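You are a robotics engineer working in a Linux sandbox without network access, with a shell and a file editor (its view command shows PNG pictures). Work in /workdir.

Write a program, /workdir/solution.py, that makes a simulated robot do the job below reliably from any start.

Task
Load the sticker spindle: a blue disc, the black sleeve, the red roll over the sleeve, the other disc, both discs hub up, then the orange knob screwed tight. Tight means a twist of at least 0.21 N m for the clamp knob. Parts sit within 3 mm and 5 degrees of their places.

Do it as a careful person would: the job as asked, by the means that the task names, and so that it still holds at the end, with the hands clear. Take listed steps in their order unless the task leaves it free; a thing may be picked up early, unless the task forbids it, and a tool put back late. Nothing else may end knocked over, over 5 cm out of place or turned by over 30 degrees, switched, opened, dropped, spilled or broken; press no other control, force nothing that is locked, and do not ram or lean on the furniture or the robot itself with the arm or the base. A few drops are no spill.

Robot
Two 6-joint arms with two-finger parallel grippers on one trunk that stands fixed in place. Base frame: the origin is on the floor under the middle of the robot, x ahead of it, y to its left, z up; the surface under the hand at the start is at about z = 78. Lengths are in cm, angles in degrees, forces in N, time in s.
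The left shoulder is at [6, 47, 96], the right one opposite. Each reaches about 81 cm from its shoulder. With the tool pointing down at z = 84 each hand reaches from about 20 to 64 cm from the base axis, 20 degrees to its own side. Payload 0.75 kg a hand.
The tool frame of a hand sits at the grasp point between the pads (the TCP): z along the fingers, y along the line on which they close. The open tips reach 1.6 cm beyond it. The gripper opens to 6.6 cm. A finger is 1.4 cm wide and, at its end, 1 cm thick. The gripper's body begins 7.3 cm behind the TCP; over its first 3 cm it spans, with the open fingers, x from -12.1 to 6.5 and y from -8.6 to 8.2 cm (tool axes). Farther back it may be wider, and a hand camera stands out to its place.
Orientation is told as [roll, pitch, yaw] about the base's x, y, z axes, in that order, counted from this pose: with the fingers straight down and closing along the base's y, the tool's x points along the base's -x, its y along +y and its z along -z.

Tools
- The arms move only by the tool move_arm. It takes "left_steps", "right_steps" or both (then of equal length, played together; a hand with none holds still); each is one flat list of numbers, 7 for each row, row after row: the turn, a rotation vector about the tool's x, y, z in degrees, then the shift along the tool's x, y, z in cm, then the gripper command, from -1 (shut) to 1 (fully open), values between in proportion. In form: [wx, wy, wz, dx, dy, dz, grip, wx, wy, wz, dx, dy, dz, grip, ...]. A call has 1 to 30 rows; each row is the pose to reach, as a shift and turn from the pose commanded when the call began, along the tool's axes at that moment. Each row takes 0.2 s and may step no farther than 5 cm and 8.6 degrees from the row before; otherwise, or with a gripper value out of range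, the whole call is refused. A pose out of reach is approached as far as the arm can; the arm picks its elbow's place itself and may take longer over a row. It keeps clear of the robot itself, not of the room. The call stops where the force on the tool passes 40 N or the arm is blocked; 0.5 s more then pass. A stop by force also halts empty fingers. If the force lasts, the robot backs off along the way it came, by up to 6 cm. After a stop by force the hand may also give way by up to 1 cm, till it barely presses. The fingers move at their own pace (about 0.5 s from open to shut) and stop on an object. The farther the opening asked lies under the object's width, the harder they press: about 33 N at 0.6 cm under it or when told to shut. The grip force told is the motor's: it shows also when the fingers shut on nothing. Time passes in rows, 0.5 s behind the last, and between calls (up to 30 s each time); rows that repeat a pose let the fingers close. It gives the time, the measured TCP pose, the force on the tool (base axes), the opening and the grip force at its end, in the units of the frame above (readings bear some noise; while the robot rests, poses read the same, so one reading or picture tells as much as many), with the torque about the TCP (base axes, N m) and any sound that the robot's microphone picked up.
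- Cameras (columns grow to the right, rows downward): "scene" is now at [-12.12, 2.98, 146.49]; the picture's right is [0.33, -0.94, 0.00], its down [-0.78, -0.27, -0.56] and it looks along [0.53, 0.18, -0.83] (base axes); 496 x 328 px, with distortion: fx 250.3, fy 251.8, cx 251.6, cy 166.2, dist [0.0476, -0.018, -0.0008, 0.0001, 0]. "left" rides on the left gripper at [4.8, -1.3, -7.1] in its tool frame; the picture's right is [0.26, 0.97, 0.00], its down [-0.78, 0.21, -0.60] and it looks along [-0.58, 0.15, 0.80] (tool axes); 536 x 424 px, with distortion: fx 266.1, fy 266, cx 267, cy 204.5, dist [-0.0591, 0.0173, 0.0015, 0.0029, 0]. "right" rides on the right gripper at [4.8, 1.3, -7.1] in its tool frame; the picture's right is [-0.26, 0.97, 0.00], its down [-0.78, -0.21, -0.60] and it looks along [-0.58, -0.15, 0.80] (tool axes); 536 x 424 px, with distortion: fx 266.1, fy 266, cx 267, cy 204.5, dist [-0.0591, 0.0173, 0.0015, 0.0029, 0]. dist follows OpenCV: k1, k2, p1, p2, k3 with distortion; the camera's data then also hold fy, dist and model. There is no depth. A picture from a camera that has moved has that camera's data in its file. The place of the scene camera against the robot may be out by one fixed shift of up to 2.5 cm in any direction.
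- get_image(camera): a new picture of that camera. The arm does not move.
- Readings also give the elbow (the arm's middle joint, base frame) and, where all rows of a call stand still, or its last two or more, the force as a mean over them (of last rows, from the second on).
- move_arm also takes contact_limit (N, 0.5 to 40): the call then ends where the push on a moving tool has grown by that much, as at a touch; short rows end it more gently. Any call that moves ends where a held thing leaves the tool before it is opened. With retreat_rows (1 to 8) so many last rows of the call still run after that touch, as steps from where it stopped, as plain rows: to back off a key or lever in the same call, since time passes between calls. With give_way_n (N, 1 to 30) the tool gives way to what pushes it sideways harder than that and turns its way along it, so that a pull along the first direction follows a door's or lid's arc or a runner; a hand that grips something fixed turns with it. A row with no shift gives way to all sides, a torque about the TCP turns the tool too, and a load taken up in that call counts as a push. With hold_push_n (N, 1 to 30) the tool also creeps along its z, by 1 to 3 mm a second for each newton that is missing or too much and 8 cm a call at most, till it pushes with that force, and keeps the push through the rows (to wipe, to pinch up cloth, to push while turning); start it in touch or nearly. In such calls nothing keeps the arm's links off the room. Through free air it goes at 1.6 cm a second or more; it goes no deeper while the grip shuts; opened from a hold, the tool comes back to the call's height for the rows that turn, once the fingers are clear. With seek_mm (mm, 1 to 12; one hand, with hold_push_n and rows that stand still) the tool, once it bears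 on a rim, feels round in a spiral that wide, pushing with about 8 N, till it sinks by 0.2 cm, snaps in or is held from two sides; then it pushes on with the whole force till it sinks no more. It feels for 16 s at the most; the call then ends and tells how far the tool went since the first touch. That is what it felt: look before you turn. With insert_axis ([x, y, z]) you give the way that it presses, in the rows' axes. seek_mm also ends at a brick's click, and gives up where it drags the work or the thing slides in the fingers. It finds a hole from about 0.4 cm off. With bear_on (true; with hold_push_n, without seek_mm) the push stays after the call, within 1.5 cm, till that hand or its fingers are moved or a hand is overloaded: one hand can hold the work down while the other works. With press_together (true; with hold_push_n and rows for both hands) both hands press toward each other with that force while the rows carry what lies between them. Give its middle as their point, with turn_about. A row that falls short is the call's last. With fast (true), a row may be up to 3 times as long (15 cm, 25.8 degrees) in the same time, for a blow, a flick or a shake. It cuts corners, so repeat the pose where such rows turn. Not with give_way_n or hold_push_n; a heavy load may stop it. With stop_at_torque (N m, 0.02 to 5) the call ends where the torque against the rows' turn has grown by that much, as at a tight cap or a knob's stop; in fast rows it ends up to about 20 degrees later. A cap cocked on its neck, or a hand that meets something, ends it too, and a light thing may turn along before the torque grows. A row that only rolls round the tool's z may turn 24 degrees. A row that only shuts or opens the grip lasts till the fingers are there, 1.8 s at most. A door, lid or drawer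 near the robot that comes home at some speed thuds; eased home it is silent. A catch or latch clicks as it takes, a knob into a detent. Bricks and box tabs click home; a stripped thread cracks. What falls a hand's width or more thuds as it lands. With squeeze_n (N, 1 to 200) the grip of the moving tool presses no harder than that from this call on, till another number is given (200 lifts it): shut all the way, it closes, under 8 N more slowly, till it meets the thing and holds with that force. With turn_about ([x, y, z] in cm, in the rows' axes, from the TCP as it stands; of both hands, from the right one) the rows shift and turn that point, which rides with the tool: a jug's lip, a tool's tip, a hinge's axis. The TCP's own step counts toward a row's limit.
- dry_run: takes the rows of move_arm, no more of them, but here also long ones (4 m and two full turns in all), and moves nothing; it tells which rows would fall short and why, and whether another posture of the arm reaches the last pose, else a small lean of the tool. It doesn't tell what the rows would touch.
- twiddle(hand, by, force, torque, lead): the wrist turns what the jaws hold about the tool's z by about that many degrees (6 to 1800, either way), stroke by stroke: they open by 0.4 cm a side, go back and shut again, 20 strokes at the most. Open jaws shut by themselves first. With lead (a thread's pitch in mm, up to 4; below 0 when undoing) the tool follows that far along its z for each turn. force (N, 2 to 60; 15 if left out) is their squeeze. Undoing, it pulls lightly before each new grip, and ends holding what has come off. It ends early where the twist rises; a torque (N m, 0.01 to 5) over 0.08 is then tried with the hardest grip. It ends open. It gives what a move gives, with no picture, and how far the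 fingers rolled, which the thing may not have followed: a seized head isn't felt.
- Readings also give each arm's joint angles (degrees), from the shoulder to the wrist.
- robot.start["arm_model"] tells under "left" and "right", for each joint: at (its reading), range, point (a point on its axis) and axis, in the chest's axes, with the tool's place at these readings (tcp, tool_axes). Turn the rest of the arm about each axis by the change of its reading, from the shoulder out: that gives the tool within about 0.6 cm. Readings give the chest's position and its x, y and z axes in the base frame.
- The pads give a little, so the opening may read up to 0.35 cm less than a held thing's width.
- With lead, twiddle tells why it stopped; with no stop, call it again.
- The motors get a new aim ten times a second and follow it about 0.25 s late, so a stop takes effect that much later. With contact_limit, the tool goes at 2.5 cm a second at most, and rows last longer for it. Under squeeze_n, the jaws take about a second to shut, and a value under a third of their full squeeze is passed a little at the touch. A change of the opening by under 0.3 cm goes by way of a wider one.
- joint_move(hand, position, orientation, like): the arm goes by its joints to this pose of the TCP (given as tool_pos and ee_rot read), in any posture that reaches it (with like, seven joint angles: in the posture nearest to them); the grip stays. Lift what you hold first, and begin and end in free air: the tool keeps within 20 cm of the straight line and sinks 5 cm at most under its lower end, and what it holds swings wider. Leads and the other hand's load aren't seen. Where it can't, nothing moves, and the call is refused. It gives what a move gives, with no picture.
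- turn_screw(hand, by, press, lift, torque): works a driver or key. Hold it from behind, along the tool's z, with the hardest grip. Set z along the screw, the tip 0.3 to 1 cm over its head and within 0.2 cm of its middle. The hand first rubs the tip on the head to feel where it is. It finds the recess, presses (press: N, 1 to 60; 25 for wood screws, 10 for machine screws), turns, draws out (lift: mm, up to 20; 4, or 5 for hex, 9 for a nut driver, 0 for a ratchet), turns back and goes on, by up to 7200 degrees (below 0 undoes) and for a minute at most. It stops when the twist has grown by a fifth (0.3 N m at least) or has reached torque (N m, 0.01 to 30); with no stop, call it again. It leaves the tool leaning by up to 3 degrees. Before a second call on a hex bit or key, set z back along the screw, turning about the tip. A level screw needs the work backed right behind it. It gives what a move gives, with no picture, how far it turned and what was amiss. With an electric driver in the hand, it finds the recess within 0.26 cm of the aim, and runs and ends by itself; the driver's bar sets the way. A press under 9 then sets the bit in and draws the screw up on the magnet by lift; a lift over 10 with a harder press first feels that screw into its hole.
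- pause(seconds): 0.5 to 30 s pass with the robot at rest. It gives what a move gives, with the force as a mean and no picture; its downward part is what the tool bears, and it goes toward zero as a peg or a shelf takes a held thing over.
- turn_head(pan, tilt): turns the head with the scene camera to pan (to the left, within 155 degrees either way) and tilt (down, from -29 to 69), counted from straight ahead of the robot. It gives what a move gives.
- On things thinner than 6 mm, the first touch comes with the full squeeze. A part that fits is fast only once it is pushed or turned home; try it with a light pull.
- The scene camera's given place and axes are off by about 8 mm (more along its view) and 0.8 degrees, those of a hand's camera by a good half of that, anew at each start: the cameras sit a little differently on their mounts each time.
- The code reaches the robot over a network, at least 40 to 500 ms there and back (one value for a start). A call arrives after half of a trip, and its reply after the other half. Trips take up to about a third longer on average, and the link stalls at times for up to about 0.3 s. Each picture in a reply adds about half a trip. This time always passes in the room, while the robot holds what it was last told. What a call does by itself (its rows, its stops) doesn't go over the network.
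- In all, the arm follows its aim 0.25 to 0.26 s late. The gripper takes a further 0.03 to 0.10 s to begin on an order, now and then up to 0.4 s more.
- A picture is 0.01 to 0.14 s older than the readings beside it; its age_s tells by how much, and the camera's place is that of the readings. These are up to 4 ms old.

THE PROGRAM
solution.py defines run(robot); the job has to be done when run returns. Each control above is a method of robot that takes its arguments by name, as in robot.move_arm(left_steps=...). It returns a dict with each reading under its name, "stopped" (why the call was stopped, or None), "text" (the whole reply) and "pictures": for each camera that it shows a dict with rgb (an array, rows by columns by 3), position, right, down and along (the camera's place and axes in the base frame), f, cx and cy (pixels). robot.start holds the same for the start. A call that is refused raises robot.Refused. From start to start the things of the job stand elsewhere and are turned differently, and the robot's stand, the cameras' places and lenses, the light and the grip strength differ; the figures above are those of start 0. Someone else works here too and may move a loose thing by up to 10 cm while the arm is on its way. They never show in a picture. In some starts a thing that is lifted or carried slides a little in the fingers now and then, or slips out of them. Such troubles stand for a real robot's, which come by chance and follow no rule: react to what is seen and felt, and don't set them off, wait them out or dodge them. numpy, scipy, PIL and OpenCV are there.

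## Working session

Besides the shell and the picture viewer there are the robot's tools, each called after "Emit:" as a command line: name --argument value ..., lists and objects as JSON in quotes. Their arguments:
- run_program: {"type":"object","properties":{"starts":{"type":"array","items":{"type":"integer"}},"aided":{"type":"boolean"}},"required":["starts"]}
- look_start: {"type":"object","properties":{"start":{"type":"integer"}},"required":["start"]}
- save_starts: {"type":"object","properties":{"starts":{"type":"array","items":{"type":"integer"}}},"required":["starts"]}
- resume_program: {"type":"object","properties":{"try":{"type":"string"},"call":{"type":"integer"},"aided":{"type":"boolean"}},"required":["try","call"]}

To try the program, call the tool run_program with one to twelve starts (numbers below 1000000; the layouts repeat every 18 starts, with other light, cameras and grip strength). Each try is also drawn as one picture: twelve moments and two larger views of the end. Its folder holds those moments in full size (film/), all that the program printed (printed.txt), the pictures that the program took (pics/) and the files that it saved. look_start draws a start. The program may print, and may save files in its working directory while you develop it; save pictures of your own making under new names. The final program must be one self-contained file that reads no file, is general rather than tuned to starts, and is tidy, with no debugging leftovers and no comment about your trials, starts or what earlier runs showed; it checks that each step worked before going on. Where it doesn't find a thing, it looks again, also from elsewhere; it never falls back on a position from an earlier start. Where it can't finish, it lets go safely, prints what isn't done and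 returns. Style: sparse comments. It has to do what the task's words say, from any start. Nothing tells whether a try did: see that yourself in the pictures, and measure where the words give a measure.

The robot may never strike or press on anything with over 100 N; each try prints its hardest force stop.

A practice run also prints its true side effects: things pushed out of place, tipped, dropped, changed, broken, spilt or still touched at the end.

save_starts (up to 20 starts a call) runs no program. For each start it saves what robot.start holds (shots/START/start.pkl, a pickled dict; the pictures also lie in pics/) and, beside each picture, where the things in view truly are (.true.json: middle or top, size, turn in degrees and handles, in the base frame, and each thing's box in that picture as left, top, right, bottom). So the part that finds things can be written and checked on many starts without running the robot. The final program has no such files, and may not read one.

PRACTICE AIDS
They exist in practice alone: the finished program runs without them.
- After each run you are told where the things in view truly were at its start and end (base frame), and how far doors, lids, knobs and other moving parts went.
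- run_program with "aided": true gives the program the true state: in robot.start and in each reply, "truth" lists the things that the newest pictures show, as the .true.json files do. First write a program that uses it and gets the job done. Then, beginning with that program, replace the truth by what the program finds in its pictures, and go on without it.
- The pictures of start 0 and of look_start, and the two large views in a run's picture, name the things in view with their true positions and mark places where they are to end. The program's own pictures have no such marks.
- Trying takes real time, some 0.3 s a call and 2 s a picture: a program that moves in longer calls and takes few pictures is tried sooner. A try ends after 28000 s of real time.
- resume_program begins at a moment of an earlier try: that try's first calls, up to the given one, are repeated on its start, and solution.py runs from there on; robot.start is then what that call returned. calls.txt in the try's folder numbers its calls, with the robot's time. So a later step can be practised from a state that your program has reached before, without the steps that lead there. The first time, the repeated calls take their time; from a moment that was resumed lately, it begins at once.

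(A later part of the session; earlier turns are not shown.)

```bash
cd /workdir; sed -n 1,330p src/f_job.py
```

```text
# ---------------------------------------------------------------- moving about and seeing

# each part in its order, with the height of its seat above the table
STACK = [('disc', 1.35), ('sleeve', 3.15), ('roll', 1.78), ('disc', 7.55), ('knob', 9.37)]
SLEEVE_TOP = 7.55
THREAD_START = 10.
SEAT_TOLERANCE = .35
TRAVEL = 15.
HEAD_POSES = (0, 50), (20, 45), (-20, 45), (0, 62), (0, 35)


def resting_level(kind, seat):
    """Where a part comes to rest on the spindle by itself."""
    return THREAD_START if kind == 'knob' else seat


class Bench:
    """Knows where things are, and moves the arms over them."""

    def __init__(self, robot):
        self.robot, self.survey, self.map = robot, Survey(), TableMap()
        self.arms = [Arm(robot, hand, self.survey) for hand in HANDS]
        self.level = self.survey.add([TABLE], .6)
        self.spindle = Thing(self.survey, 'spindle', self.level)
        self.parts = [Thing(self.survey, kind, self.level) for kind, _ in STACK]
        self.stack, self.active, self.head_shift = [], None, np.zeros(3)
        self.survey.solve()

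    @property
    def table(self):
        return self.survey.x[self.level[0]]

    def standing(self, *but):
        return [t for t in [self.spindle] + self.parts if t.state not in ('lost', 'held') and t not in but]

    def obstacles(self, *but):
        return np.vstack([t.cloud() for t in self.standing(*but)] + [self.map.cloud(self.table)])

    def screens(self, thing):
        return [t.screen for t in self.standing(thing) if t.seen]

    def axis_point(self, rise):
        return self.spindle.foot + rise * UP

    def nearest_arm(self, point):
        return min(self.arms, key=lambda arm: norm(point - arm.chain.shoulder))

    def vacant(self, thing, foot):
        return all(norm((foot - t.middle)[:2]) > radius(t.kind) + radius(thing.kind) - 1.2
                   for t in self.standing(thing) if t.seen or thing.state == 'lost')

    def free_spots(self, part, near):
        size = radius(part.kind) + part.toppled * height(part.kind) / 2
        spots = self.map.spots(size + 1.5) + self.table * UP
        for thing in self.standing(part):
            spots = spots[np.linalg.norm((spots - thing.middle)[:, :2], axis=1) > radius(thing.kind) + size + 3]
        return spots[np.argsort(np.linalg.norm(spots - near, axis=1))]

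    def rise(self, arm, level):
        """Straight up as far as the arm reaches, then drawing in."""
        p, R = arm.pose()
        straight = [z for z in np.arange(level, p[2] + 1, -1.) if arm.chain.slack(np.r_[p[:2], z], R) > -.5]
        for z in straight[:1] + [level]:
            if arm.pose()[0][2] < z - 1.:
                goal = np.r_[p[:2], z]
                if arm.line(goal if z in straight else arm.chain.within_reach(goal, R), R):
                    raise Trouble(f'the {arm.hand} arm was stopped on its way up')

    def park(self, arm):
        side = np.sign(arm.chain.shoulder[1])
        self.rise(arm, self.table + TRAVEL)
        arm.swing(np.array([20., 30 * side, self.table + 27]), tool_axes(-50 * DEG * side))
        if self.active is arm:
            self.active = None

    def travel(self, arm, p, R, hanging=0.):
        """Up, over everything, and to the spot above the pose."""
        if self.active not in (None, arm):
            self.park(self.active)
        self.active = arm
        level = self.table + TRAVEL + hanging
        self.rise(arm, level)
        arm.swing(arm.chain.within_reach(np.r_[p[:2], max(p[2], level)], R), R)

    def view_from(self, arm, target, distance, twist=0.):
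        for lean in np.arange(0, 61, 5) * DEG:
            R = tool_axes(arm.chain.heading(target) + twist * (1 - lean), lean)
            p = target - R @ [-2., 0, distance]
            p[2] = max(p[2], self.table + TRAVEL + 2)
            if arm.chain.slack(p, R) > 1:
                break
        self.travel(arm, p, R)
        if arm.opening != OPEN:
            arm.grip(OPEN)

    def head_view(self, pan, tilt):
        if self.active:
            self.park(self.active)
        self.robot.turn_head(pan=pan, tilt=tilt)
        view = View(self.robot.get_image(camera='scene')['pictures']['scene'])
        view.p += self.head_shift
        return view

    def sighting(self, arm, view, thing, fit):
        depth_share = .003 + .0012 * norm(fit.centre - fit.eye) / radius(thing.kind)
        return arm, view.q, fit, (thing.index, PIVOT[thing.kind]), *fit.as_measurement(depth_share, .7 * DEG)

    def sight(self, arm, view, thing, middle, reach):
        """Finds an upright thing within reach of a point and adds it to the survey."""
        fixed, calibrated = thing.state == 'fitted' or thing is self.spindle, arm.looks > 1
        spread = (1, 1, .3, .02, .02, .01) if calibrated else (1, 1, 1.2, .07, .07, .01)
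        starts = [middle] if thing.seen and calibrated else []
        if not (fixed and starts):
            starts += [foot for _, foot in candidates(view, thing.kind, middle, reach) if self.vacant(thing, foot)]
        for foot in starts[:4]:
            fit = fit_thing(view, thing.kind, foot, np.eye(3), spread, screens=self.screens(thing),
                            threaded=thing.state == 'fitted')
            if fit.cover > .2: trace(arm.hand, thing.kind, thing.state, 'q %.2f cover %.2f' % (fit.quality, fit.cover), fit.origin - middle, fit=fit, view=view)
            if fit.quality < .65 or fit.cover < .45:
                continue
            if calibrated and not fixed and (abs(fit.origin[2] - self.table) > .7 or fit.axis[2] < .99):
                continue
            if thing.state in ('lost', 'fallen') or self.survey.surprise(self.sighting(arm, view, thing, fit)) > 6:
                trace('   surprise', thing.kind, thing.state)
                if fixed:
                    continue
                trial = Thing(self.survey, thing.kind, self.level)
                trial.put(fit.origin)
                if self.survey.surprise(self.sighting(arm, view, trial, fit)) > 6:
                    continue
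                thing.put(fit.origin)
            self.survey.sightings.append(self.sighting(arm, view, thing, fit))
            thing.seen, thing.latest = True, fit.shifted(self.table - fit.origin[2])
            return True
        return False

    def astray_fits(self, view, part, middle, reach):
        """Fits of a part in any pose: as last seen, wherever its colour shows, and on the spindle."""
        kind, screens, spread = part.kind, self.screens(part), (1, 1, .6, .15, .15, .15)
        if part.state == 'fallen':
            yield fit_thing(view, kind, part.foot, part.axes, spread, screens=screens)
        if norm((middle - self.spindle.foot)[:2]) < reach and kind == STACK[len(self.stack)][0]:
            poses = [(self.axis_point(z), np.eye(3)) for z in np.arange(STACK[len(self.stack)][1], TIP, .2)]
            yield search(view, kind, poses, box((.2, .1), (.2, .1), (0, 1)), (.3, .3, .3, .05, .05, .01), screens, True)
        for _, spot in candidates(view, kind, middle, reach, .2, fallen=True):
            yield search(view, kind, resting_poses(kind, spot), box((1.5, .15), (1.5, .15), (0, 1)), spread, screens)

    def sight_astray(self, view, part, middle, reach):
        """Finds a part that does not stand upright on the table."""
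        for fit in self.astray_fits(view, part, middle, reach):
            gap = fit.origin[2] + lowest(part.kind, fit.axis) - self.table
            trace('astray', part.kind, 'q %.2f cover %.2f' % (fit.quality, fit.cover), fit.origin, fit.axis, 'gap %.2f' % gap, 'colour %.2f' % colour_share(view, part.kind, fit, self.screens(part)), fit=fit, view=view)
            twin = any(t.kind == part.kind and norm(t.foot - fit.origin) < 1.5 for t in self.standing(part))
            if (fit.quality > .7 and fit.cover > .45 and -1 < gap < TIP and not twin
                    and colour_share(view, part.kind, fit, self.screens(part)) > .45):
                part.lay(fit.shifted(-gap) if gap < .5 else fit.origin, fit.axis)
                part.seen, part.latest = True, part.foot
                return True
        return False

    def look(self, arm, wanted=None):
        """Takes a hand picture and returns the things that were found in it."""
        view, found = arm.picture(), []
        if arm.opening == OPEN and arm.finger_fits < 4:
            fit = fit_fingers(view, *arm.pose(view.q), OPEN)
            if fit.quality > .7:
                self.survey.sightings.append((arm, view.q, fit, None, *fit.as_measurement(.004, .15 * DEG)))
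                arm.finger_fits += 1
                self.survey.solve()
                arm.place(view)
        below = np.r_[view.p[:2], self.table] + view.R[:, 2] * [6, 6, 0]
        bare = all(part.state != 'fitted' for part in self.parts)
        for thing in [self.spindle] * bare + self.parts:
            if thing.state == 'held' or thing.state == 'lost' and not arm.looks:
                continue
            if thing.state == 'lost':
                middle, reach = below, 25
            else:
                in_view = view.shows(view.project(thing.foot + ring(1.5, PIVOT[thing.kind], 6))).all()
                middle = np.r_[thing.middle[:2], self.table] if thing.state == 'fallen' else thing.foot
                reach = 12 if in_view or thing is wanted or not thing.seen else 3
            if self.sight(arm, view, thing, middle, reach) or (
                    thing is wanted and self.sight_astray(view, thing, middle, reach)):
                found.append(thing)
                if not arm.looks and len(found) == 1:
                    self.survey.solve()
                    arm.place(view)
        self.survey.solve()
        arm.place(view)
        arm.looks += bool(found)
        if arm.looks > 1:
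            self.map.add(view, self.table, self.standing())
        return found

    def guess_places(self, view, spindle_foot):
        """Rough places of everything from the head camera."""
        for thing in [self.spindle] + self.parts:
            thing.lose()
        self.spindle.put(spindle_foot)
        for part in sorted(self.parts, key=lambda t: -radius(t.kind)):
            for _, foot in candidates(view, part.kind, spindle_foot, 40, .2):
                if all(norm(foot - t.foot) > radius(t.kind) + radius(part.kind) for t in self.standing()):
                    part.put(foot)
                    break

    def calibrate(self, arm):
        """Views the spindle from several sides; False if it is not there."""
        seen = 0
        for count, view in enumerate(((26, 0), (18, 1.1), (18, -1.1), (15, 0), (22, .6), (22, -.6), (30, 0), (17, 0))):
            self.view_from(arm, self.spindle.foot, *view)
            seen += self.spindle in self.look(arm)
            if seen >= 4 and arm.finger_fits >= 2 or count > 2 and not seen:
                break
        return seen >= 3 and arm.finger_fits >= 1

    def explore(self):
        """Finds the spindle, calibrates both arms on it and looks for the parts."""
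        for arm in self.arms:
            self.park(arm)
        for pose in HEAD_POSES:
            view = self.head_view(*pose)
            for _, foot in candidates(view, 'spindle', np.array([42., 0, self.table]), 30, .45)[:2]:
                self.guess_places(view, foot)
                if all(self.calibrate(arm) for arm in sorted(self.arms, key=lambda a: norm(foot - a.chain.shoulder))):
                    self.head_shift = (self.spindle.foot - foot) * [1, 1, 0]
                    for part in self.parts:
                        if not part.seen:
                            self.find(part)
                    for t in self.standing(): trace(t.kind, t.foot, t.seen)
                    return
        raise Trouble('the spindle was not found')

    def hunches(self, part):
        """Where to look for a part: where it was, where the head camera sees its like, then all over."""
        if part.index is not None:
            yield np.r_[part.middle[:2], self.table], 0.
            yield np.r_[part.middle[:2], self.table], 1.
        for pose in HEAD_POSES[:2]:
            view = self.head_view(*pose)
            for fallen in (False, True):
                for _, foot in candidates(view, part.kind, self.spindle.foot, 45, .15, fallen)[:3]:
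                    if self.vacant(part, foot):
                        yield foot, 0.
        for dy in (0, 15, -15, 30, -25):
            for dx in (-8, 8):
                yield self.spindle.foot + [dx, dy, 0], 0.

    def find(self, part):
        part.lose()
        for spot, twist in self.hunches(part):
            arm = self.nearest_arm(spot)
            self.view_from(arm, spot, 21, twist)
            if part in self.look(arm, part):
                return True
        return False

    def in_tool(self, arm, part, hold, threaded=False):
        """Measures the pose of a part between the fingers in the tool's axes; None if it is not seen there."""
        view = arm.picture()
        p, R = arm.pose(view.q)
        view.p, view.R = (view.p - p) @ R, R.T @ view.R
        screens, spread = [((self.spindle.foot - p) @ R, R.T, 'spindle')], (.3, .1, .3, .03, .06, .01)
        best = fit_thing(view, part.kind, *hold, spread, (7, 4, 3, 3), screens, threaded)
        if best.quality < .72:
            swings = [turn([0, tilt * DEG, 0]) for tilt in range(-30, 31, 5)]
            poses = [(UP + swing @ (hold[0] - UP), swing @ hold[1]) for swing in swings]
            other = search(view, part.kind, poses, box((1.5, .1), (0, 1), (2, .1)), spread, screens, threaded)
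            best = other if other.matched > 1.15 * best.matched + 3 else best
        change = norm(np.cross(best.axis, hold[1][:, 2]))
        trace('in hand', part.kind, 'q %.2f cover %.2f' % (best.quality, best.cover), best.origin, best.origin - hold[0], np.cross(hold[1][:, 2], best.axis) / DEG, 'gap', arm.gap, fit=best, view=view)
        if best.quality < .5 or best.cover < .3:
            return None
        axes = hold[1] if change < (3.5 if part.kind == 'knob' else .8) * DEG else best.axes
        return best.centre - PIVOT[part.kind] * axes[:, 2], axes

    def mount(self, part, level):
        part.index = np.r_[self.spindle.index[:2], self.survey.add([self.table + level], .7)]
        part.axes, part.state, part.seen = np.eye(3), 'fitted', True

    def seated(self, arm, part, level):
        """Looks whether a part sits this high on the spindle."""
        self.mount(part, level)
        for distance, twist in ((13, 0), (12, .9), (12, -.9)):
            self.view_from(arm, self.axis_point(level), distance, twist)
            if part in self.look(arm):
                trace('seat', part.kind, part.foot - self.spindle.foot)
                if abs(part.foot[2] - self.table - level) < SEAT_TOLERANCE:
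                    return True
        part.lose()
        return False


# ---------------------------------------------------------------- the job

# leans of the fingers against a part's axis, for a part that stands and for one that is toppled
LEANS = np.array([0, 6, 12, 18, 24, 30, 36]) * DEG
RIGHTING_LEANS = np.array([57, -43, 137, -123, 147, -133, 90, -90]) * DEG
PITCH = .1
TIGHT = .33


class Job(Bench):
    tight = False

    def leg(self, part, start, goal, rise, around):
        """The cheapest way to take a part from a pose to a point: (cost, arm, lean, yaw, end yaw)."""
        kind, cloud, toppled = part.kind, self.obstacles(part), start[1][2, 2] < .6
        best, opening = (np.inf,), approach_opening(kind)
        for lean in RIGHTING_LEANS if toppled else LEANS:
            hold = planned_hold(kind, lean)
            least = 5 * np.sin(set_down_tilt(kind, lean)) ** 2 if toppled else 8 * lean ** 2
            for arm in self.arms:
                if least < best[0]:
                    cost, yaw = best_yaw(arm, partial(gripping, kind, *start, lean), opening, 4., cloud, self.table)
                    if least + cost < best[0]:
                        more, end = best_yaw(arm, partial(placing, kind, hold, goal), opening, rise, around, self.table)
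                        best = min(best, (least + cost + more, arm, lean, yaw, end), key=lambda way: way[0])
        return best

    def last_leg(self, part, start, seat):
        around = self.obstacles(part, self.spindle, *self.stack)
        return self.leg(part, start, self.axis_point(seat), TIP + 1 - seat, around)

    def route(self, part, seat):
        """The first leg toward the spindle, and the spot on the table where it ends if it gets no farther."""
        start, via = (part.foot, part.axes), None
        best = (np.inf,) if part.toppled else self.last_leg(part, start, seat)
        if best[0] > 4:
```

```bash
cd /workdir; sed -n 330,640p src/f_job.py; cat dev/devtools.py dev/x3.py dev/mk.sh; cat dev/lib.py dev/ev.py
```

```text
        if best[0] > 4:
            cloud, least = self.obstacles(part), best[0] - 2
            for spot in self.free_spots(part, np.array([32., 0, self.table]))[:60:4]:
                first = self.leg(part, start, spot, 4., cloud)
                cost = first[0] + (self.last_leg(part, (spot, np.eye(3)), seat)[0] if first[0] < least else 0)
                if cost < least:
                    best, via, least = first, spot, cost
        if best[0] == np.inf:
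            part.seen = False
            raise Trouble(f'there is no room to take the {part.kind}')
        trace('route', part.kind, '%.2f' % best[0], best[1].hand, np.array(best[2:]) / DEG, via)
        return best[1:], via

    def approach(self, arm, part, lean, yaw):
        """Brings the open fingers round a part and gives its pose between them; None if it is elsewhere."""
        kind, planned, axis = part.kind, part.middle, part.axes[:, 2]
        p, R = gripping(kind, part.foot, part.axes, lean, yaw)
        point, above = planned_hold(kind, lean)[0], (part.foot[2] - lowest(kind, -axis) + 2 - p[2]) * UP

        def in_place():
            return norm(part.middle - planned) < 1 and part.axes[:, 2] @ axis > .98

        self.travel(arm, p + above + UP, R)
        arm.opening = approach_opening(kind)
        self.look(arm, part)
        if not in_place() or clearance(p, R, arm.opening, self.obstacles(part), self.table - .2) < .1:
            return None
        if arm.line(part.foot - R @ point + above + UP, R, pace=1.) or part not in self.look(arm, part):
            part.seen = False
            return None
        if not in_place():
            return None
        foot, R = part.latest, align(axis, part.axes[:, 2]) @ R
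        p = foot - R @ point
        arm.settle(p + above, R, point, .25, 2)
        if not arm.ease(p + .3 * UP, R):
            raise Trouble(f'the fingers met something above the {kind}')
        arm.settle(p, R, point, .13, 3)
        p, R = arm.pose()
        hold = self.in_tool(arm, part, ((foot - p) @ R, R.T @ part.axes))
        return (hold[0], R.T @ part.axes) if hold is not None and norm(hold[0] - point) < .6 else None

    def pinches(self, arm, part):
        return abs(arm.gap + .12 - GRIP_WIDTH[part.kind]) < .3

    def pick(self, arm, part, lean, yaw):
        """Takes a part and lifts it; False if that has to be done afresh."""
        hold = self.approach(arm, part, lean, yaw)
        if hold is None:
            return False
        arm.grip(0, squeeze_n=200)
        if not self.pinches(arm, part):
            raise Trouble(f'the fingers missed the {part.kind}')
        stood = part.state == 'loose'
        part.state, part.hold = 'held', (hold[0] * [1, 0, 1], hold[1])
        for level in (arm.pose()[0][2] + 4, self.table + TRAVEL):
            self.rise(arm, level)
            self.check_hold(arm, part)
            if stood and part.regrips < 3 and grip_depth(part.kind, part.hold) < .75:
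                part.regrips += 1
                self.put_down(arm, part, part.foot, yaw)
                return False
        return True

    def check_hold(self, arm, part, threaded=False):
        """Tells how far the part has slid in the hand; infinite if it is felt there but not seen."""
        hold = self.in_tool(arm, part, part.hold, threaded)
        if not arm.loaded:
            raise Trouble(f'the {part.kind} left the hand')
        if hold is None:
            return np.inf
        slid, part.hold = norm(hold[0] - part.hold[0]), hold
        return slid

    def held_foot(self, arm, part):
        p, R = arm.pose()
        return p + R @ part.hold[0]

    def carry(self, arm, part, point, yaw):
        p, R = placing(part.kind, part.hold, np.r_[point[:2], self.table + TIP + 2], yaw)
        self.travel(arm, p, R, p[2] - self.table - TRAVEL)
        self.check_hold(arm, part)

    def lower(self, arm, part, point, yaw, pace=.5):
        """Moves the held part toward a point and tells how far above it the part stays."""
        p, R = placing(part.kind, part.hold, point, yaw)
        stopped = arm.line(p, R, pace=pace, contact_limit=16)
        trace('  lower %.2f' % (point[2] - self.table), self.held_foot(arm, part) - np.r_[point[:2], self.table], arm.reply[arm.hand + '_wrist_force'], stopped)
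        if not arm.loaded:
            raise Trouble(f'the {part.kind} left the hand')
        return (self.held_foot(arm, part) - p - R @ part.hold[0])[2]

    def put_down(self, arm, part, spot, yaw):
        self.lower(arm, part, spot + 1.5 * UP, yaw, 1.)
        self.check_hold(arm, part)
        for _ in range(4):
            if self.lower(arm, part, spot, yaw) < .12:
                break
        upright = (arm.pose()[1] @ part.hold[1])[2, 2] > .995
        part.put(self.held_foot(arm, part))
        part.seen = upright
        arm.grip(approach_opening(part.kind))
        self.rise(arm, self.table + TRAVEL)

    def enter(self, arm, part, rim, yaw):
        """Gets the held part's hole over a rim at this height of the spindle."""
        threaded, depth = rim < TIP, .55 if part.kind == 'knob' else .8
        for _ in range(5):
            for _ in range(3):
                p, R = placing(part.kind, part.hold, self.axis_point(rim + .55), yaw)
                if arm.chain.slack(p, R) < -.8 or (R @ part.hold[1])[2, 2] < .999:
                    raise Trouble(f'the {part.kind} is held too aslant to reach the spindle')
                arm.settle(p, R, part.hold[0], .1)
                slid = self.check_hold(arm, part, threaded)
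                if slid < .08:
                    break
            if slid == np.inf and not threaded:
                raise Trouble(f'the {part.kind} is not seen in the hand')
            trace('  hover', self.held_foot(arm, part) - self.spindle.foot)
            goal = self.axis_point(rim - depth)
            if not any(self.lower(arm, part, goal, yaw, .3) < depth - .35 for _ in range(2)):
                arm.feel_down()
                trace('  felt', self.held_foot(arm, part) - self.spindle.foot)
            self.check_hold(arm, part, True)
            offset = self.held_foot(arm, part) - self.axis_point(rim)
            if offset[2] < -.3 and norm(offset[:2]) < .45:
                return
        raise Trouble(f'the {part.kind} did not go on')

    def thread(self, arm, part, rest, yaw):
        """Slides the held part down the spindle to where it rests, and lets go."""
        def left():
            return self.held_foot(arm, part)[2] - self.table - rest

        self.carry(arm, part, self.spindle.foot, yaw)
        self.enter(arm, part, TIP, yaw)
        if part.kind == 'roll':
            self.lower(arm, part, self.axis_point(SLEEVE_TOP + 1.), yaw)
            self.enter(arm, part, SLEEVE_TOP, yaw)
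        for _ in range(10):
            before = left()
            if before < .3:
                break
            self.lower(arm, part, self.axis_point(rest + (.7 if before > 1.5 else .1)), yaw)
            self.check_hold(arm, part, True)
            if left() > max(before - .15, .9):
                self.enter(arm, part, rest + left(), yaw)
        if left() > .9:
            raise Trouble(f'the {part.kind} sticks on the spindle')
        arm.grip(approach_opening(part.kind))
        self.confirm(arm, part, rest)

    def confirm(self, arm, part, level):
        if not self.seated(arm, part, level):
            raise Trouble(f'the {part.kind} is not on its seat')
        self.stack.append(part)

    def load(self, kind, seat):
        """Brings the next part one step nearer to its seat."""
        waiting = [t for t in self.parts if t.kind == kind and t not in self.stack]
        part = min(waiting, key=lambda t: (t.state == 'loose', t.index is None or norm(t.foot - self.spindle.foot)))
        if not part.seen and not self.find(part):
            raise Trouble(f'the {kind} was not found')
        rest, offset = resting_level(kind, seat), part.foot - self.spindle.foot
        if norm(offset[:2]) < .5 and not part.toppled and offset[2] < rest + SEAT_TOLERANCE:
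            return self.confirm(self.nearest_arm(part.foot), part, np.clip(offset[2], seat, rest))
        (arm, lean, yaw, end_yaw), via = self.route(part, seat)
        if not self.pick(arm, part, lean, yaw):
            trace('AGAIN', kind)
            return
        if via is None:
            self.thread(arm, part, rest, end_yaw)
        else:
            self.carry(arm, part, via, end_yaw)
            self.put_down(arm, part, via, end_yaw)

    def take_knob(self, arm, knob, level):
        """Winds the open hand back and closes it lightly on the knob."""
        point = np.array([0, 0, 1.95])
        arm.roll(-arm.room_to_roll(-1), 22 * DEG)
        R = arm.pose()[1]
        R = align(R[:, 2], -UP) @ R
        arm.settle(self.axis_point(level) - R @ point, R, point, .12)
        arm.grip(0, squeeze_n=16)
        if not self.pinches(arm, knob):
            raise Trouble('the fingers missed the knob')

    def cinch(self, arm, friction):
        """Turns on in small steps with the full grip; True once the twist is there."""
        arm.grip(0, squeeze_n=200)
        twists = []
        while len(twists) < 20 and arm.room_to_roll(1) > -5 * DEG:
            arm.roll(5 * DEG, 2.5 * DEG)
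            twists.append(arm.twist() - friction)
            if max(twists) > TIGHT and sum(t > .8 * TIGHT for t in twists) > 1:
                break
            if len(twists) > 5 and np.mean(twists[-4:]) < .1:
                break
        trace('cinch', np.array(twists), friction)
        return sum(t > .8 * TIGHT for t in twists) > 1

    def tighten(self, knob, seat):
        """Screws the knob down stroke by stroke till it is tight."""
        arm = self.nearest_arm(self.spindle.foot)
        level, R = knob.foot[2] - self.table, tool_axes(arm.chain.heading(self.spindle.foot))
        self.travel(arm, self.axis_point(level + 2), R)
        arm.opening = 4.6
        if not arm.ease(self.axis_point(level + 2.2), R):
            raise Trouble('the fingers met something above the knob')
        idle, tight = [.04], False
        for _ in range(14):
            self.take_knob(arm, knob, max(level, seat))
            before, overdue = arm.q[5], level < seat - .15
            stopped = arm.roll(arm.room_to_roll(1) - overdue * 60 * DEG, 16 * DEG, stop_at_torque=.12)
            level -= PITCH * abs(arm.q[5] - before) / (2 * np.pi)
            trace('stroke %.0f' % (abs(arm.q[5] - before) / DEG), 'level %.2f' % level, 'twist %.3f' % arm.twist(), arm.gap, arm.pose()[0] - self.spindle.foot)
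            if stopped or overdue:
                tight = arm.room_to_roll(1) > 40 * DEG and self.cinch(arm, np.clip(np.median(idle), .03, .1))
            else:
                idle.append(arm.twist())
            arm.grip(4.)
            if tight:
                break
        if not self.seated(arm, knob, seat):
            raise Trouble('the knob is not down on the disc')
        if not tight:
            raise Trouble('the knob does not get tight')
        self.tight = True

    def stow(self, arm, part):
        """Puts a held part on a free spot of the table."""
        cloud, opening = self.obstacles(part), approach_opening(part.kind)
        ways = [(*best_yaw(arm, partial(placing, part.kind, part.hold, spot), opening, 4., cloud, self.table), spot)
                for spot in self.free_spots(part, part.foot)[:60:2]]
        cost, yaw, spot = min(ways, key=lambda way: max(way[0], 2), default=(np.inf, 0, None))
        if cost == np.inf:
            yaw, spot = arm.chain.heading(part.foot), np.r_[part.foot[:2], self.table]
        self.carry(arm, part, spot, yaw)
        self.put_down(arm, part, spot, yaw)

    def recover(self):
        """Frees the working hand and raises it; what it still holds goes back on the table."""
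        arm = self.active
        if arm is None:
            return
        arm.rest()
        for part in [t for t in self.parts if t.state == 'held']:
            if arm.loaded:
                self.stow(arm, part)
            else:
                part.put(arm.pose()[0])
                part.lose()
        if arm.opening == 0:
            arm.grip(min(arm.gap + 2, OPEN))
        self.rise(arm, self.table + TRAVEL)

    def work(self):
        self.explore()
        setbacks, failed = 0, False
        for _ in range(60):
            try:
                if failed:
                    self.recover()
                failed = False
                if len(self.stack) < len(STACK):
                    self.load(*STACK[len(self.stack)])
                else:
                    return self.tighten(self.stack[-1], STACK[-1][1])
            except (Trouble, self.robot.Refused) as trouble:
                setbacks, failed = setbacks + 1, True
                if setbacks > 8:
                    raise
                print('Trying again:', trouble)
                if len(self.stack) == len(STACK):
                    self.stack.pop().lose()
        raise Trouble('too many attempts')

    def finish(self):
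        self.recover()
        if self.active:
            self.park(self.active)


def run(robot):
    job = Job(robot)
    for stage in (job.work, job.finish, job.finish):
        try:
            stage()
        except (Trouble, robot.Refused) as trouble:
            print('Stopped:', trouble)
    undone = [f'the {kind} is not fitted' for kind, _ in STACK[len(job.stack):]]
    print('Not done: ' + ', '.join(undone + ['the knob is not tight']) if not job.tight else 'The spindle is loaded.')

import pickle, time, traceback
np.set_printoptions(precision=2, suppress=True, linewidth=200)
_D = dict(robot=None, fits=[], n=0, out=None)
def trace(*a, fit=None, view=None):
    r = _D['robot']
    print('[%d %.0f]' % (len(r.L) - 1, r.last['time_s']) if r else '', *a, file=_D['out'], flush=True)
    if fit is not None: _D['fits'].append((r.npic if r else 0, str(a[1]), fit.points.astype(np.float32), fit.target.astype(np.float32), fit.used))
class Log:
    def __init__(s, robot):
        s.r = robot; s.L = [('start', {}, robot.start)]; s.last = robot.start; s.Refused = robot.Refused; s.start = robot.start; s.npic = 0
    def __getattr__(s, n):
        f = getattr(s.r, n)
        def g(**k):
            o = f(**k); s.L.append((n, k, o))
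            if 'left_tool_pos' in o: s.last = o
            for l in o.get('text', '').split('\n'):
                if any(w in l for w in ('sound', 'heard', 'thud', 'crack', 'click', 'micro')): trace('SOUND', l)
            if n == 'get_image': s.npic = len(s.L) - 1
            return o
        return g
    def save(s):
        L = []
        for n, k, o in s.L:
            o = dict(o)
            if 'pictures' in o: o['pictures'] = {c: dict(p) for c, p in o['pictures'].items()}
            L.append((n, k, o))
        pickle.dump(L, open('log.pkl', 'wb')); pickle.dump(_D['fits'], open('fits.pkl', 'wb'))
_print = print
def print(*a, **k):
    if 'file' not in k: trace('PRINT', *a)
    _print(*a, **k)
_run = run
def run(robot):
    _D['out'] = open('trace.txt', 'w'); r = _D['robot'] = Log(robot)
    try: _run(r)
    except Exception: print(traceback.format_exc())
    finally: r.save()


# experiment: every part is let fall once
class Job(Job):
    def thread(self, arm, part, rest, yaw):
        rng = self.__dict__.setdefault('rng', np.random.default_rng(int(abs(self.robot.start['left_tool_pos'][0] * 1000))))
        done = self.__dict__.setdefault('dropped', set())
        if id(part) in done or part.kind not in KINDS:
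            return super().thread(arm, part, rest, yaw)
        done.add(id(part))
        mode = rng.choice(MODES)
        if mode == 'axis':
            self.carry(arm, part, self.spindle.foot, yaw)
            if rng.random() < .5: self.enter(arm, part, TIP, yaw); mode = 'entered'
        else:
            spot = part.foot + rng.uniform(0, .7) * (self.spindle.foot - part.foot)
            p, R = placing(part.kind, part.hold, spot + rng.uniform(5, 13) * UP, yaw)
            if mode == 'tilt':
                R = R @ turn([0, rng.choice([-1, 1]) * rng.uniform(20, 40) * DEG, 0])
            self.travel(arm, p, R)
            arm.line(arm.chain.within_reach(p, R), R)
        trace('DROP', part.kind, mode, self.held_foot(arm, part) - self.spindle.foot)
        arm.grip(approach_opening(part.kind))
        raise Trouble('dropped for the test')
KINDS = ('disc', 'sleeve', 'roll', 'knob'); MODES = ['way', 'way', 'tilt', 'axis']
#!/bin/bash
cd /workdir; cat src/[a-f]_*.py $1 dev/devtools.py > solution.py; python -m py_compile solution.py
import pickle,glob,numpy as np,cv2
np.set_printoptions(precision=2,suppress=True,linewidth=200)
G={'trace':lambda *a,**k:None}
exec(''.join(open(f).read() for f in sorted(glob.glob('/workdir/src/[a-f]_*.py'))),G)
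globals().update({k:v for k,v in G.items() if not k.startswith('__')})
def cases(run,keep=lambda c:True):
    for d in sorted(glob.glob(f'/workdir/runs/{run}*')):
        C=[c for c in pickle.load(open(d+'/cases.pkl','rb')) if keep(c)]
        if not C: continue
        L=pickle.load(open(d+'/log.pkl','rb'))
        for c in C:
            v=View(list(L[c['call']][2]['pictures'].values())[0]); v.p,v.R=c['vp'],c['vR']
            v.blind=np.unpackbits(c['blind'])[:v.blind.size].reshape(v.blind.shape)
            yield c,v
def tile(view,fit,label,S=400):
    P=fit.points; c=(P.min(0)+P.max(0))/2; h=max((P.max(0)-P.min(0)).max()*.68,20); k=S/2/h
    M=np.array([[k,0,S/2-k*c[0]],[0,k,S/2-k*c[1]]],np.float32)
    im=cv2.warpAffine(np.ascontiguousarray((255*(view.raw[...,::-1]/255.)**.7).astype(np.uint8)),M,(S,S),flags=cv2.INTER_CUBIC)
    for q,t,u in zip(P,fit.target,fit.used):
        cv2.circle(im,tuple(np.rint(M@[*q,1]).astype(int)),1,(0,255,0) if u and np.linalg.norm(q-t)<1.1 else (255,0,255),-1)
    cv2.putText(im,label,(4,20),0,.5,(0,255,255),1); return im
def sheet(ims,cols=4,name='/workdir/dev/z.png'):
    ims=list(ims)
    while len(ims)%cols: ims.append(ims[0]*0)
    cv2.imwrite(name,np.vstack([np.hstack(ims[i:i+cols]) for i in range(0,len(ims),cols)]))
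import sys,glob,re,numpy as np
for d in sorted(glob.glob(f'/workdir/runs/{sys.argv[1]}*'),key=lambda s:int(s.split('start')[-1])):
    out=[]
    for l in open(d+'/trace.txt'):
        m=re.match(r'\[(\d+) (\d+)\] in hand (\w+) q (\S+) cover (\S+) \[(.*?)\] \[(.*?)\] \[(.*?)\] gap (\S+)',l)
        if m:
            v=np.array(m[7].split(),float); t=np.array(m[8].split(),float)
            if np.linalg.norm(v)>.25 or float(m[4])<.7 or np.linalg.norm(t)>3.5: out.append(f'{m[1]}:{m[3]} q{m[4]} d={v.tolist()} t={t[1]} gap {m[9]}')
        elif re.search('DROP|AGAIN|PRINT|SOUND|felt|cinch',l) or 'route' in l and 'None' not in l: out.append(re.sub(r'\s+',' ',re.sub(r'^\[(\d+) \d+\]',r'\1:',l))[:100])
    seats=re.findall(r'seat \w+ \[.*? (\S+)\s*\]',open(d+'/trace.txt').read())
    print('==',d.split('/')[-1],'seats',*seats); print('   '+' | '.join(out))
```

```bash
cd /workdir; cp -r src src_v3; cat dev/cases.py; ls runs | tr '\n' ' '; python dev/ev.py 016 | cut -c1-1500; cat dev/s4.py
```

```text
"""Replays tries with their own program and dumps the inputs of every sight / in_tool fit."""
import sys,pickle,glob,numpy as np,io,contextlib
from multiprocessing import Pool
def replay(d):
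    L=pickle.load(open(d+'/log.pkl','rb')); src=open(d+'/solution.py').read().split('\nimport pickle, time, traceback')[0]
    G={}; out=[]
    class End(BaseException): pass
    class R:
        Refused=KeyError; start=L[0][2]; i=0
        def __getattr__(s,n):
            def f(**k):
                R.i+=1
                if R.i>=min(len(L),330) or L[R.i][0]!=n: raise End
                return L[R.i][2]
            return f
    def trace(*a,fit=None,view=None):
        if fit is None or a[0]=='astray': return
        fr=sys._getframe(1).f_locals; job=fr['self']; th=fr.get('thing') or fr['part']; arm=fr['arm']
        i=R.i
        while not L[i][2].get('pictures'): i-=1
        c=dict(run=d.split('/')[-1],call=i,kind=th.kind,state=th.state,seen=th.seen,vp=view.p.copy(),vR=view.R.copy(),blind=np.packbits(view.blind),q=fit.quality,cover=fit.cover,origin=fit.origin,axes=fit.axes,table=job.table,looks=arm.looks)
        if a[0]=='in hand': c.update(inhand=True,hold=fr['hold'],screens=fr['screens'],threaded=fr['threaded'],gap=arm.gap,opening=arm.opening)
        else: c.update(inhand=False,foot=fr['foot'],tracked=fr['foot'] is fr['middle'],screens=job.screens(th),threaded=th.state=='fitted',spread=fr['spread'],known=None if th.index is None else th.foot)
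        out.append(c)
    G['trace']=trace; exec(src,G)
    with contextlib.redirect_stdout(io.StringIO()):
        try: G['run'](R())
        except End: pass
    pickle.dump(out,open(d+'/cases.pkl','wb')); return len(out)
if __name__=='__main__':
    ds=[d for r in sys.argv[1:] for d in glob.glob(f'/workdir/runs/{r}*')]
    with Pool(4) as p: print(p.map(replay,ds))
002_start1 003_start0 004_start0 004_start3 005_start0 006_start0 006_start3 007_start0 009_start0 010_start0 011_start0 012_start0 013_start14 013_start5 013_start7 013_start9 014_start37 014_start38 014_start39 014_start40 014_start42 014_start44 014_start46 014_start47 014_start48 014_start49 014_start51 014_start52 015_start40 015_start48 015_start51 015_start53 015_start54 015_start55 015_start56 015_start57 015_start58 015_start59 015_start60 015_start61 016_start1 016_start2 016_start3 016_start4 016_start6 016_start8 == 016_start1 seats 1.25 2.94 1.49 7.5 8.64 8.76 8.71 8.63 8.72 8.69 8.69 8.71 8.66 8.55 8.62 8.61
   35: DROP disc way [4.62 8.04 9.4 ]  | 36: SOUND heard: thud  | 36: PRINT Trying again: dropped for the test  | 67:disc q0.91 d=[0.12, -0.0, -0.07] t=4.29 gap 2.24 | 91: DROP sleeve way [-6.1 -5.02 12.29]  | 92: SOUND heard: thud  | 92: PRINT Trying again: dropped for the test  | 142: DROP roll tilt [ 2.22 -12.28 9.6 ]  | 143: SOUND heard: thud  | 143: PRINT Trying again: dropped for the test  | 175: felt [ 0.01 -0.07 1.8 ]  | 196: DROP disc axis [-0.03 0.04 12.45]  | 197: PRINT Trying again: dropped for the test  | 218: DROP knob way [-3.58 -1.22 11.88]  | 219: PRINT Trying again: dropped for the test  | 243:knob q0.63 d=[-0.21, -0.04, 0.59] t=0.14 gap 4.79 | 243: AGAIN knob  | 252:knob q0.63 d=[-0.25, -0.05, 0.58] t=-0.13 gap 4.79 | 252: AGAIN knob  | 261:knob q0.68 d=[-0.26, -0.07, 0.54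] t=0.05 gap 4.79 | 268:knob q0.55 d=[-0.03, 0.01, 0.1] t=0.61 gap 2.65 | 271:knob q0.56 d=[0.01, -0.0, 0.03] t=0.86 gap 2.65 | 273:knob q0.56 d=[0.03, -0.0, -0.01] t=0.94 gap 2.65 | 275:knob q0.58 d=[0.03, 0.0, -0.01] t=1.08 gap 2.65 | 284: PRINT Trying again: the knob is not on its seat  | 311: PRINT Trying again: the knob is not on its seat  | 338: PRINT Trying again: the knob is not on its seat  | 363: AGAIN knob  | 390: PRINT Stopped: the knob is not on its seat  | 392: PRINT Not done: the knob is not fitted, the knob is not tight 
== 016_start2 seats 1.3
   36: DROP disc way [-9.95 10.88 8.56]  | 37: SOUND heard: thud  | 37: PRINT Trying again: dropped for the test  | 80: AGAIN sleeve  | 95: DROP sleeve way [ 9.13 11.47 12.99]  | 96: SOUND heard: thud  | 96: PRINT Trying again: dropped for the test  | 107: PRINT Trying again: there is no room to take the sleeve  | 117: PRINT Trying again: there is no room to take the sleeve  | 127: PRINT Trying again: there is no room to take the sleeve  | 137: PRINT Trying again: there is no room to take the sleeve  | 147: PRINT Trying again: there is no room to take the sleeve  | 157: PRINT Trying again: there is no room to take the sleeve  | 182: PRINT Stopped: there is no room to take the sleeve  | 184: PRINT Not done: the sleeve is not fitted, the roll is not fitted, the disc is not fitted, the k
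== 016_start3 seats 1.3 3.02 2. 7.48 9.92 9.33
   40: DROP disc entered [ 0.09 -0.09 10.14]  | 41: PRINT Trying again: dropped for the test  | 64: DROP sleeve way [10.1 6.82 8.42]  | 65: PRINT Trying again: dropped for the test  | 70: route sleeve 1.46 left [ -43. -180. -120.] [28. 3. 78.]  | 80:sleeve q0.65 d=[0.02, -0.03, -0.19] t=-0.69 gap 4.35 | 100: AGAIN sleeve  | 146: DROP roll way [-1.08 -6.11 11.42]  | 147: PRINT Trying again: dropped for the test  | 161:roll q0.26 d=[-0.24, -0.05, -0.16] t=6.16 gap 6.59 | 161: AGAIN roll  | 167: AGAIN roll  | 172: AGAIN roll  | 225: DROP disc axis [ 0.22 0.03 12.83]  | 226: PRINT Trying again: dropped for the test  | 247: DROP knob way [-8.77 -3.65 8.99]  | 248: PRINT Trying again: dropped for the test  | 334: cinch [0.17 0.22 0.29 0.3 0.42] 0.04  | 341: PRINT The spindle is loaded. 
== 016_start4 seats 1.45
   36: DROP disc way [1.38 6.08 6.92]  | 37: PRINT Trying again: dropped for the test  | 87: DROP sleeve tilt [ 0.66 -6.96 10.62]  | 88: SOUND heard: thud  | 88: PRINT Trying again: dropped for the test  | 93: route sleeve 5.96 right [90. 0. 45.] [ 38. -15. 78.04]  | 116: route sleeve 4.76 right [137. 0. 75.] [ 40. -19. 78.04]  | 120: AGAIN sleeve  | 120: PRINT Trying again: row 1 steps farther than a row can; nothing moved  | 121: PRINT Trying again: row 1 steps farther than a row can; nothing moved  | 122: PRINT Trying again: row 1 steps farther than a row can; nothing moved  | 123: PRINT Trying again: row 1 steps farther than a row can; nothing moved  | 124: PRINT Trying again: row 1 steps farther than a row can; nothing moved  | 125: PRINT Trying again: row 1 steps farther than a row can; nothing moved  | 126: PRINT Stopped: row 1 steps farther than a row can; nothing moved  | 127: PRINT Stopped: row 1 steps farther than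 a row can; nothing moved  | 128: PRINT Stopped: row 1 steps farther than a row can; nothing moved  | 128: PRINT Not done: the sleeve is not fitted, the roll is not fitted, the disc is not fitted, the k
== 016_start6 seats 1.36 3.06
   39: DROP disc way [-5.74 11.13 8.28]  | 40: PRINT Trying again: dropped for the test  | 80: AGAIN sleeve  | 100: DROP sleeve way [ 5.53 -13. 11.02]  | 101: PRINT Trying again: dropped for the test  | 119:sleeve q1.00 d=[-0.03, 0.02, -0.27] t=-0.59 gap 2.3 | 153: DROP roll way [-0.06 -4.72 12.23]  | 154: SOUND heard: thud  | 154: PRINT Trying again: dropped for the test  | 157: route roll 5.11 left [ -90. -180. -15.] [40. 39. 78.09]  | 182: route roll 0.00 left [-133. -180. -15.] [34. 39. 78.09]  | 190:roll q0.91 d=[0.06, -0.1, -0.31] t=-0.16 gap 6.6 | 202: PRINT Trying again: row 1 steps farther than a row can; nothing moved  | 203: PRINT Trying again: row 1 steps farther than a row can; nothing moved  | 204: PRINT Trying again: row 1 steps farther than a row can; nothing moved  | 205: PRINT Trying again: row 1 steps farther than a row can; nothing moved  | 206: PRINT Trying again: row 1 steps farther than a row can; nothing moved  | 207: PRINT Stopped: row 1 steps farther than a row can; nothing moved  | 208: PRINT Stopped: row 1 steps farther than a row can; nothing moved  | 209: PRINT Stopped: row 1 steps farther than a row can; nothing moved  | 209: PRINT Not done: the roll is not fitted, the disc is not fitted, the knob is not fitted, the kno
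== 016_start8 seats 1.24 3. 1.62 7.71 9.97 9.36
   36: DROP disc way [4.63 9.55 9.94]  | 37: PRINT Trying again: dropped for the test  | 63:disc q0.96 d=[0.15, 0.02, -0.17] t=5.9 gap 2.22 | 65:disc q1.00 d=[0.11, -0.01, -0.1] t=5.12 gap 2.24 | 92: DROP sleeve axis [ 0.03 0.27 13.24]  | 93: PRINT Trying again: dropped for the test  | 100: AGAIN sleeve  | 100: route sleeve 1.60 left [ 57. 0. -60.] [ 34. -17. 78.04]  | 171: DROP roll tilt [ 0.46 -9.1 7.08]  | 172: PRINT Trying again: dropped for the test  | 205: felt [0.04 0.13 3.28]  | 206:roll q0.93 d=[0.43, -0.02, -0.11] t=5.03 gap 5.37 | 228: DROP disc way [-3.32 11.92 6.88]  | 229: PRINT Trying again: dropped for the test  | 285: DROP knob entered [ 0.11 -0.07 10.07]  | 286: PRINT Trying again: dropped for the test  | 355: cinch [0.18 0.2 0.24 0.32 0.38] 0.03986339178627501  | 362: PRINT The spindle is loaded. 
import sys,time; sys.path.insert(0,'/workdir/dev')
from lib import *
from collections import defaultdict
S=defaultdict(list); odd=[]; spread=(.3,.1,.3,.03,.06,.01)
for c,v in cases('015',lambda c:c['kind']=='sleeve' and c['q']>.45 and c['cover']>.45 and not c['inhand'] and c['threaded'] and c['looks']>1):
    row=[]
    for k,th in ((0,0),(.7,90),(.7,75),(.7,60),(.6,55)):
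        v.contrasts[...,DULL]=-np.ptp(v.rgb,axis=2)-k*np.maximum(v.rgb.min(2)-th,0)
        if c['inhand']: f=fit_thing(v,'sleeve',*c['hold'],spread,(7,4,3,3),c['screens'],c['threaded'])
        else: f=fit_thing(v,'sleeve',c['foot'],np.eye(3),c['spread'],screens=c['screens'],threaded=c['threaded'])
        if k==0: o=f.origin
        row+=[f.quality,norm(f.origin-o)]
    S[c['inhand'],c['threaded']].append(row)
for k in sorted(S):
    a=np.array(S[k]); print(k,len(a)); print(' q p3',np.percentile(a[:,0::2],3,axis=0),'p15',np.percentile(a[:,0::2],15,axis=0),'mean',a[:,0::2].mean(0),'shift p50/95',np.percentile(a[:,1::2],[50,95],axis=0).ravel())
```

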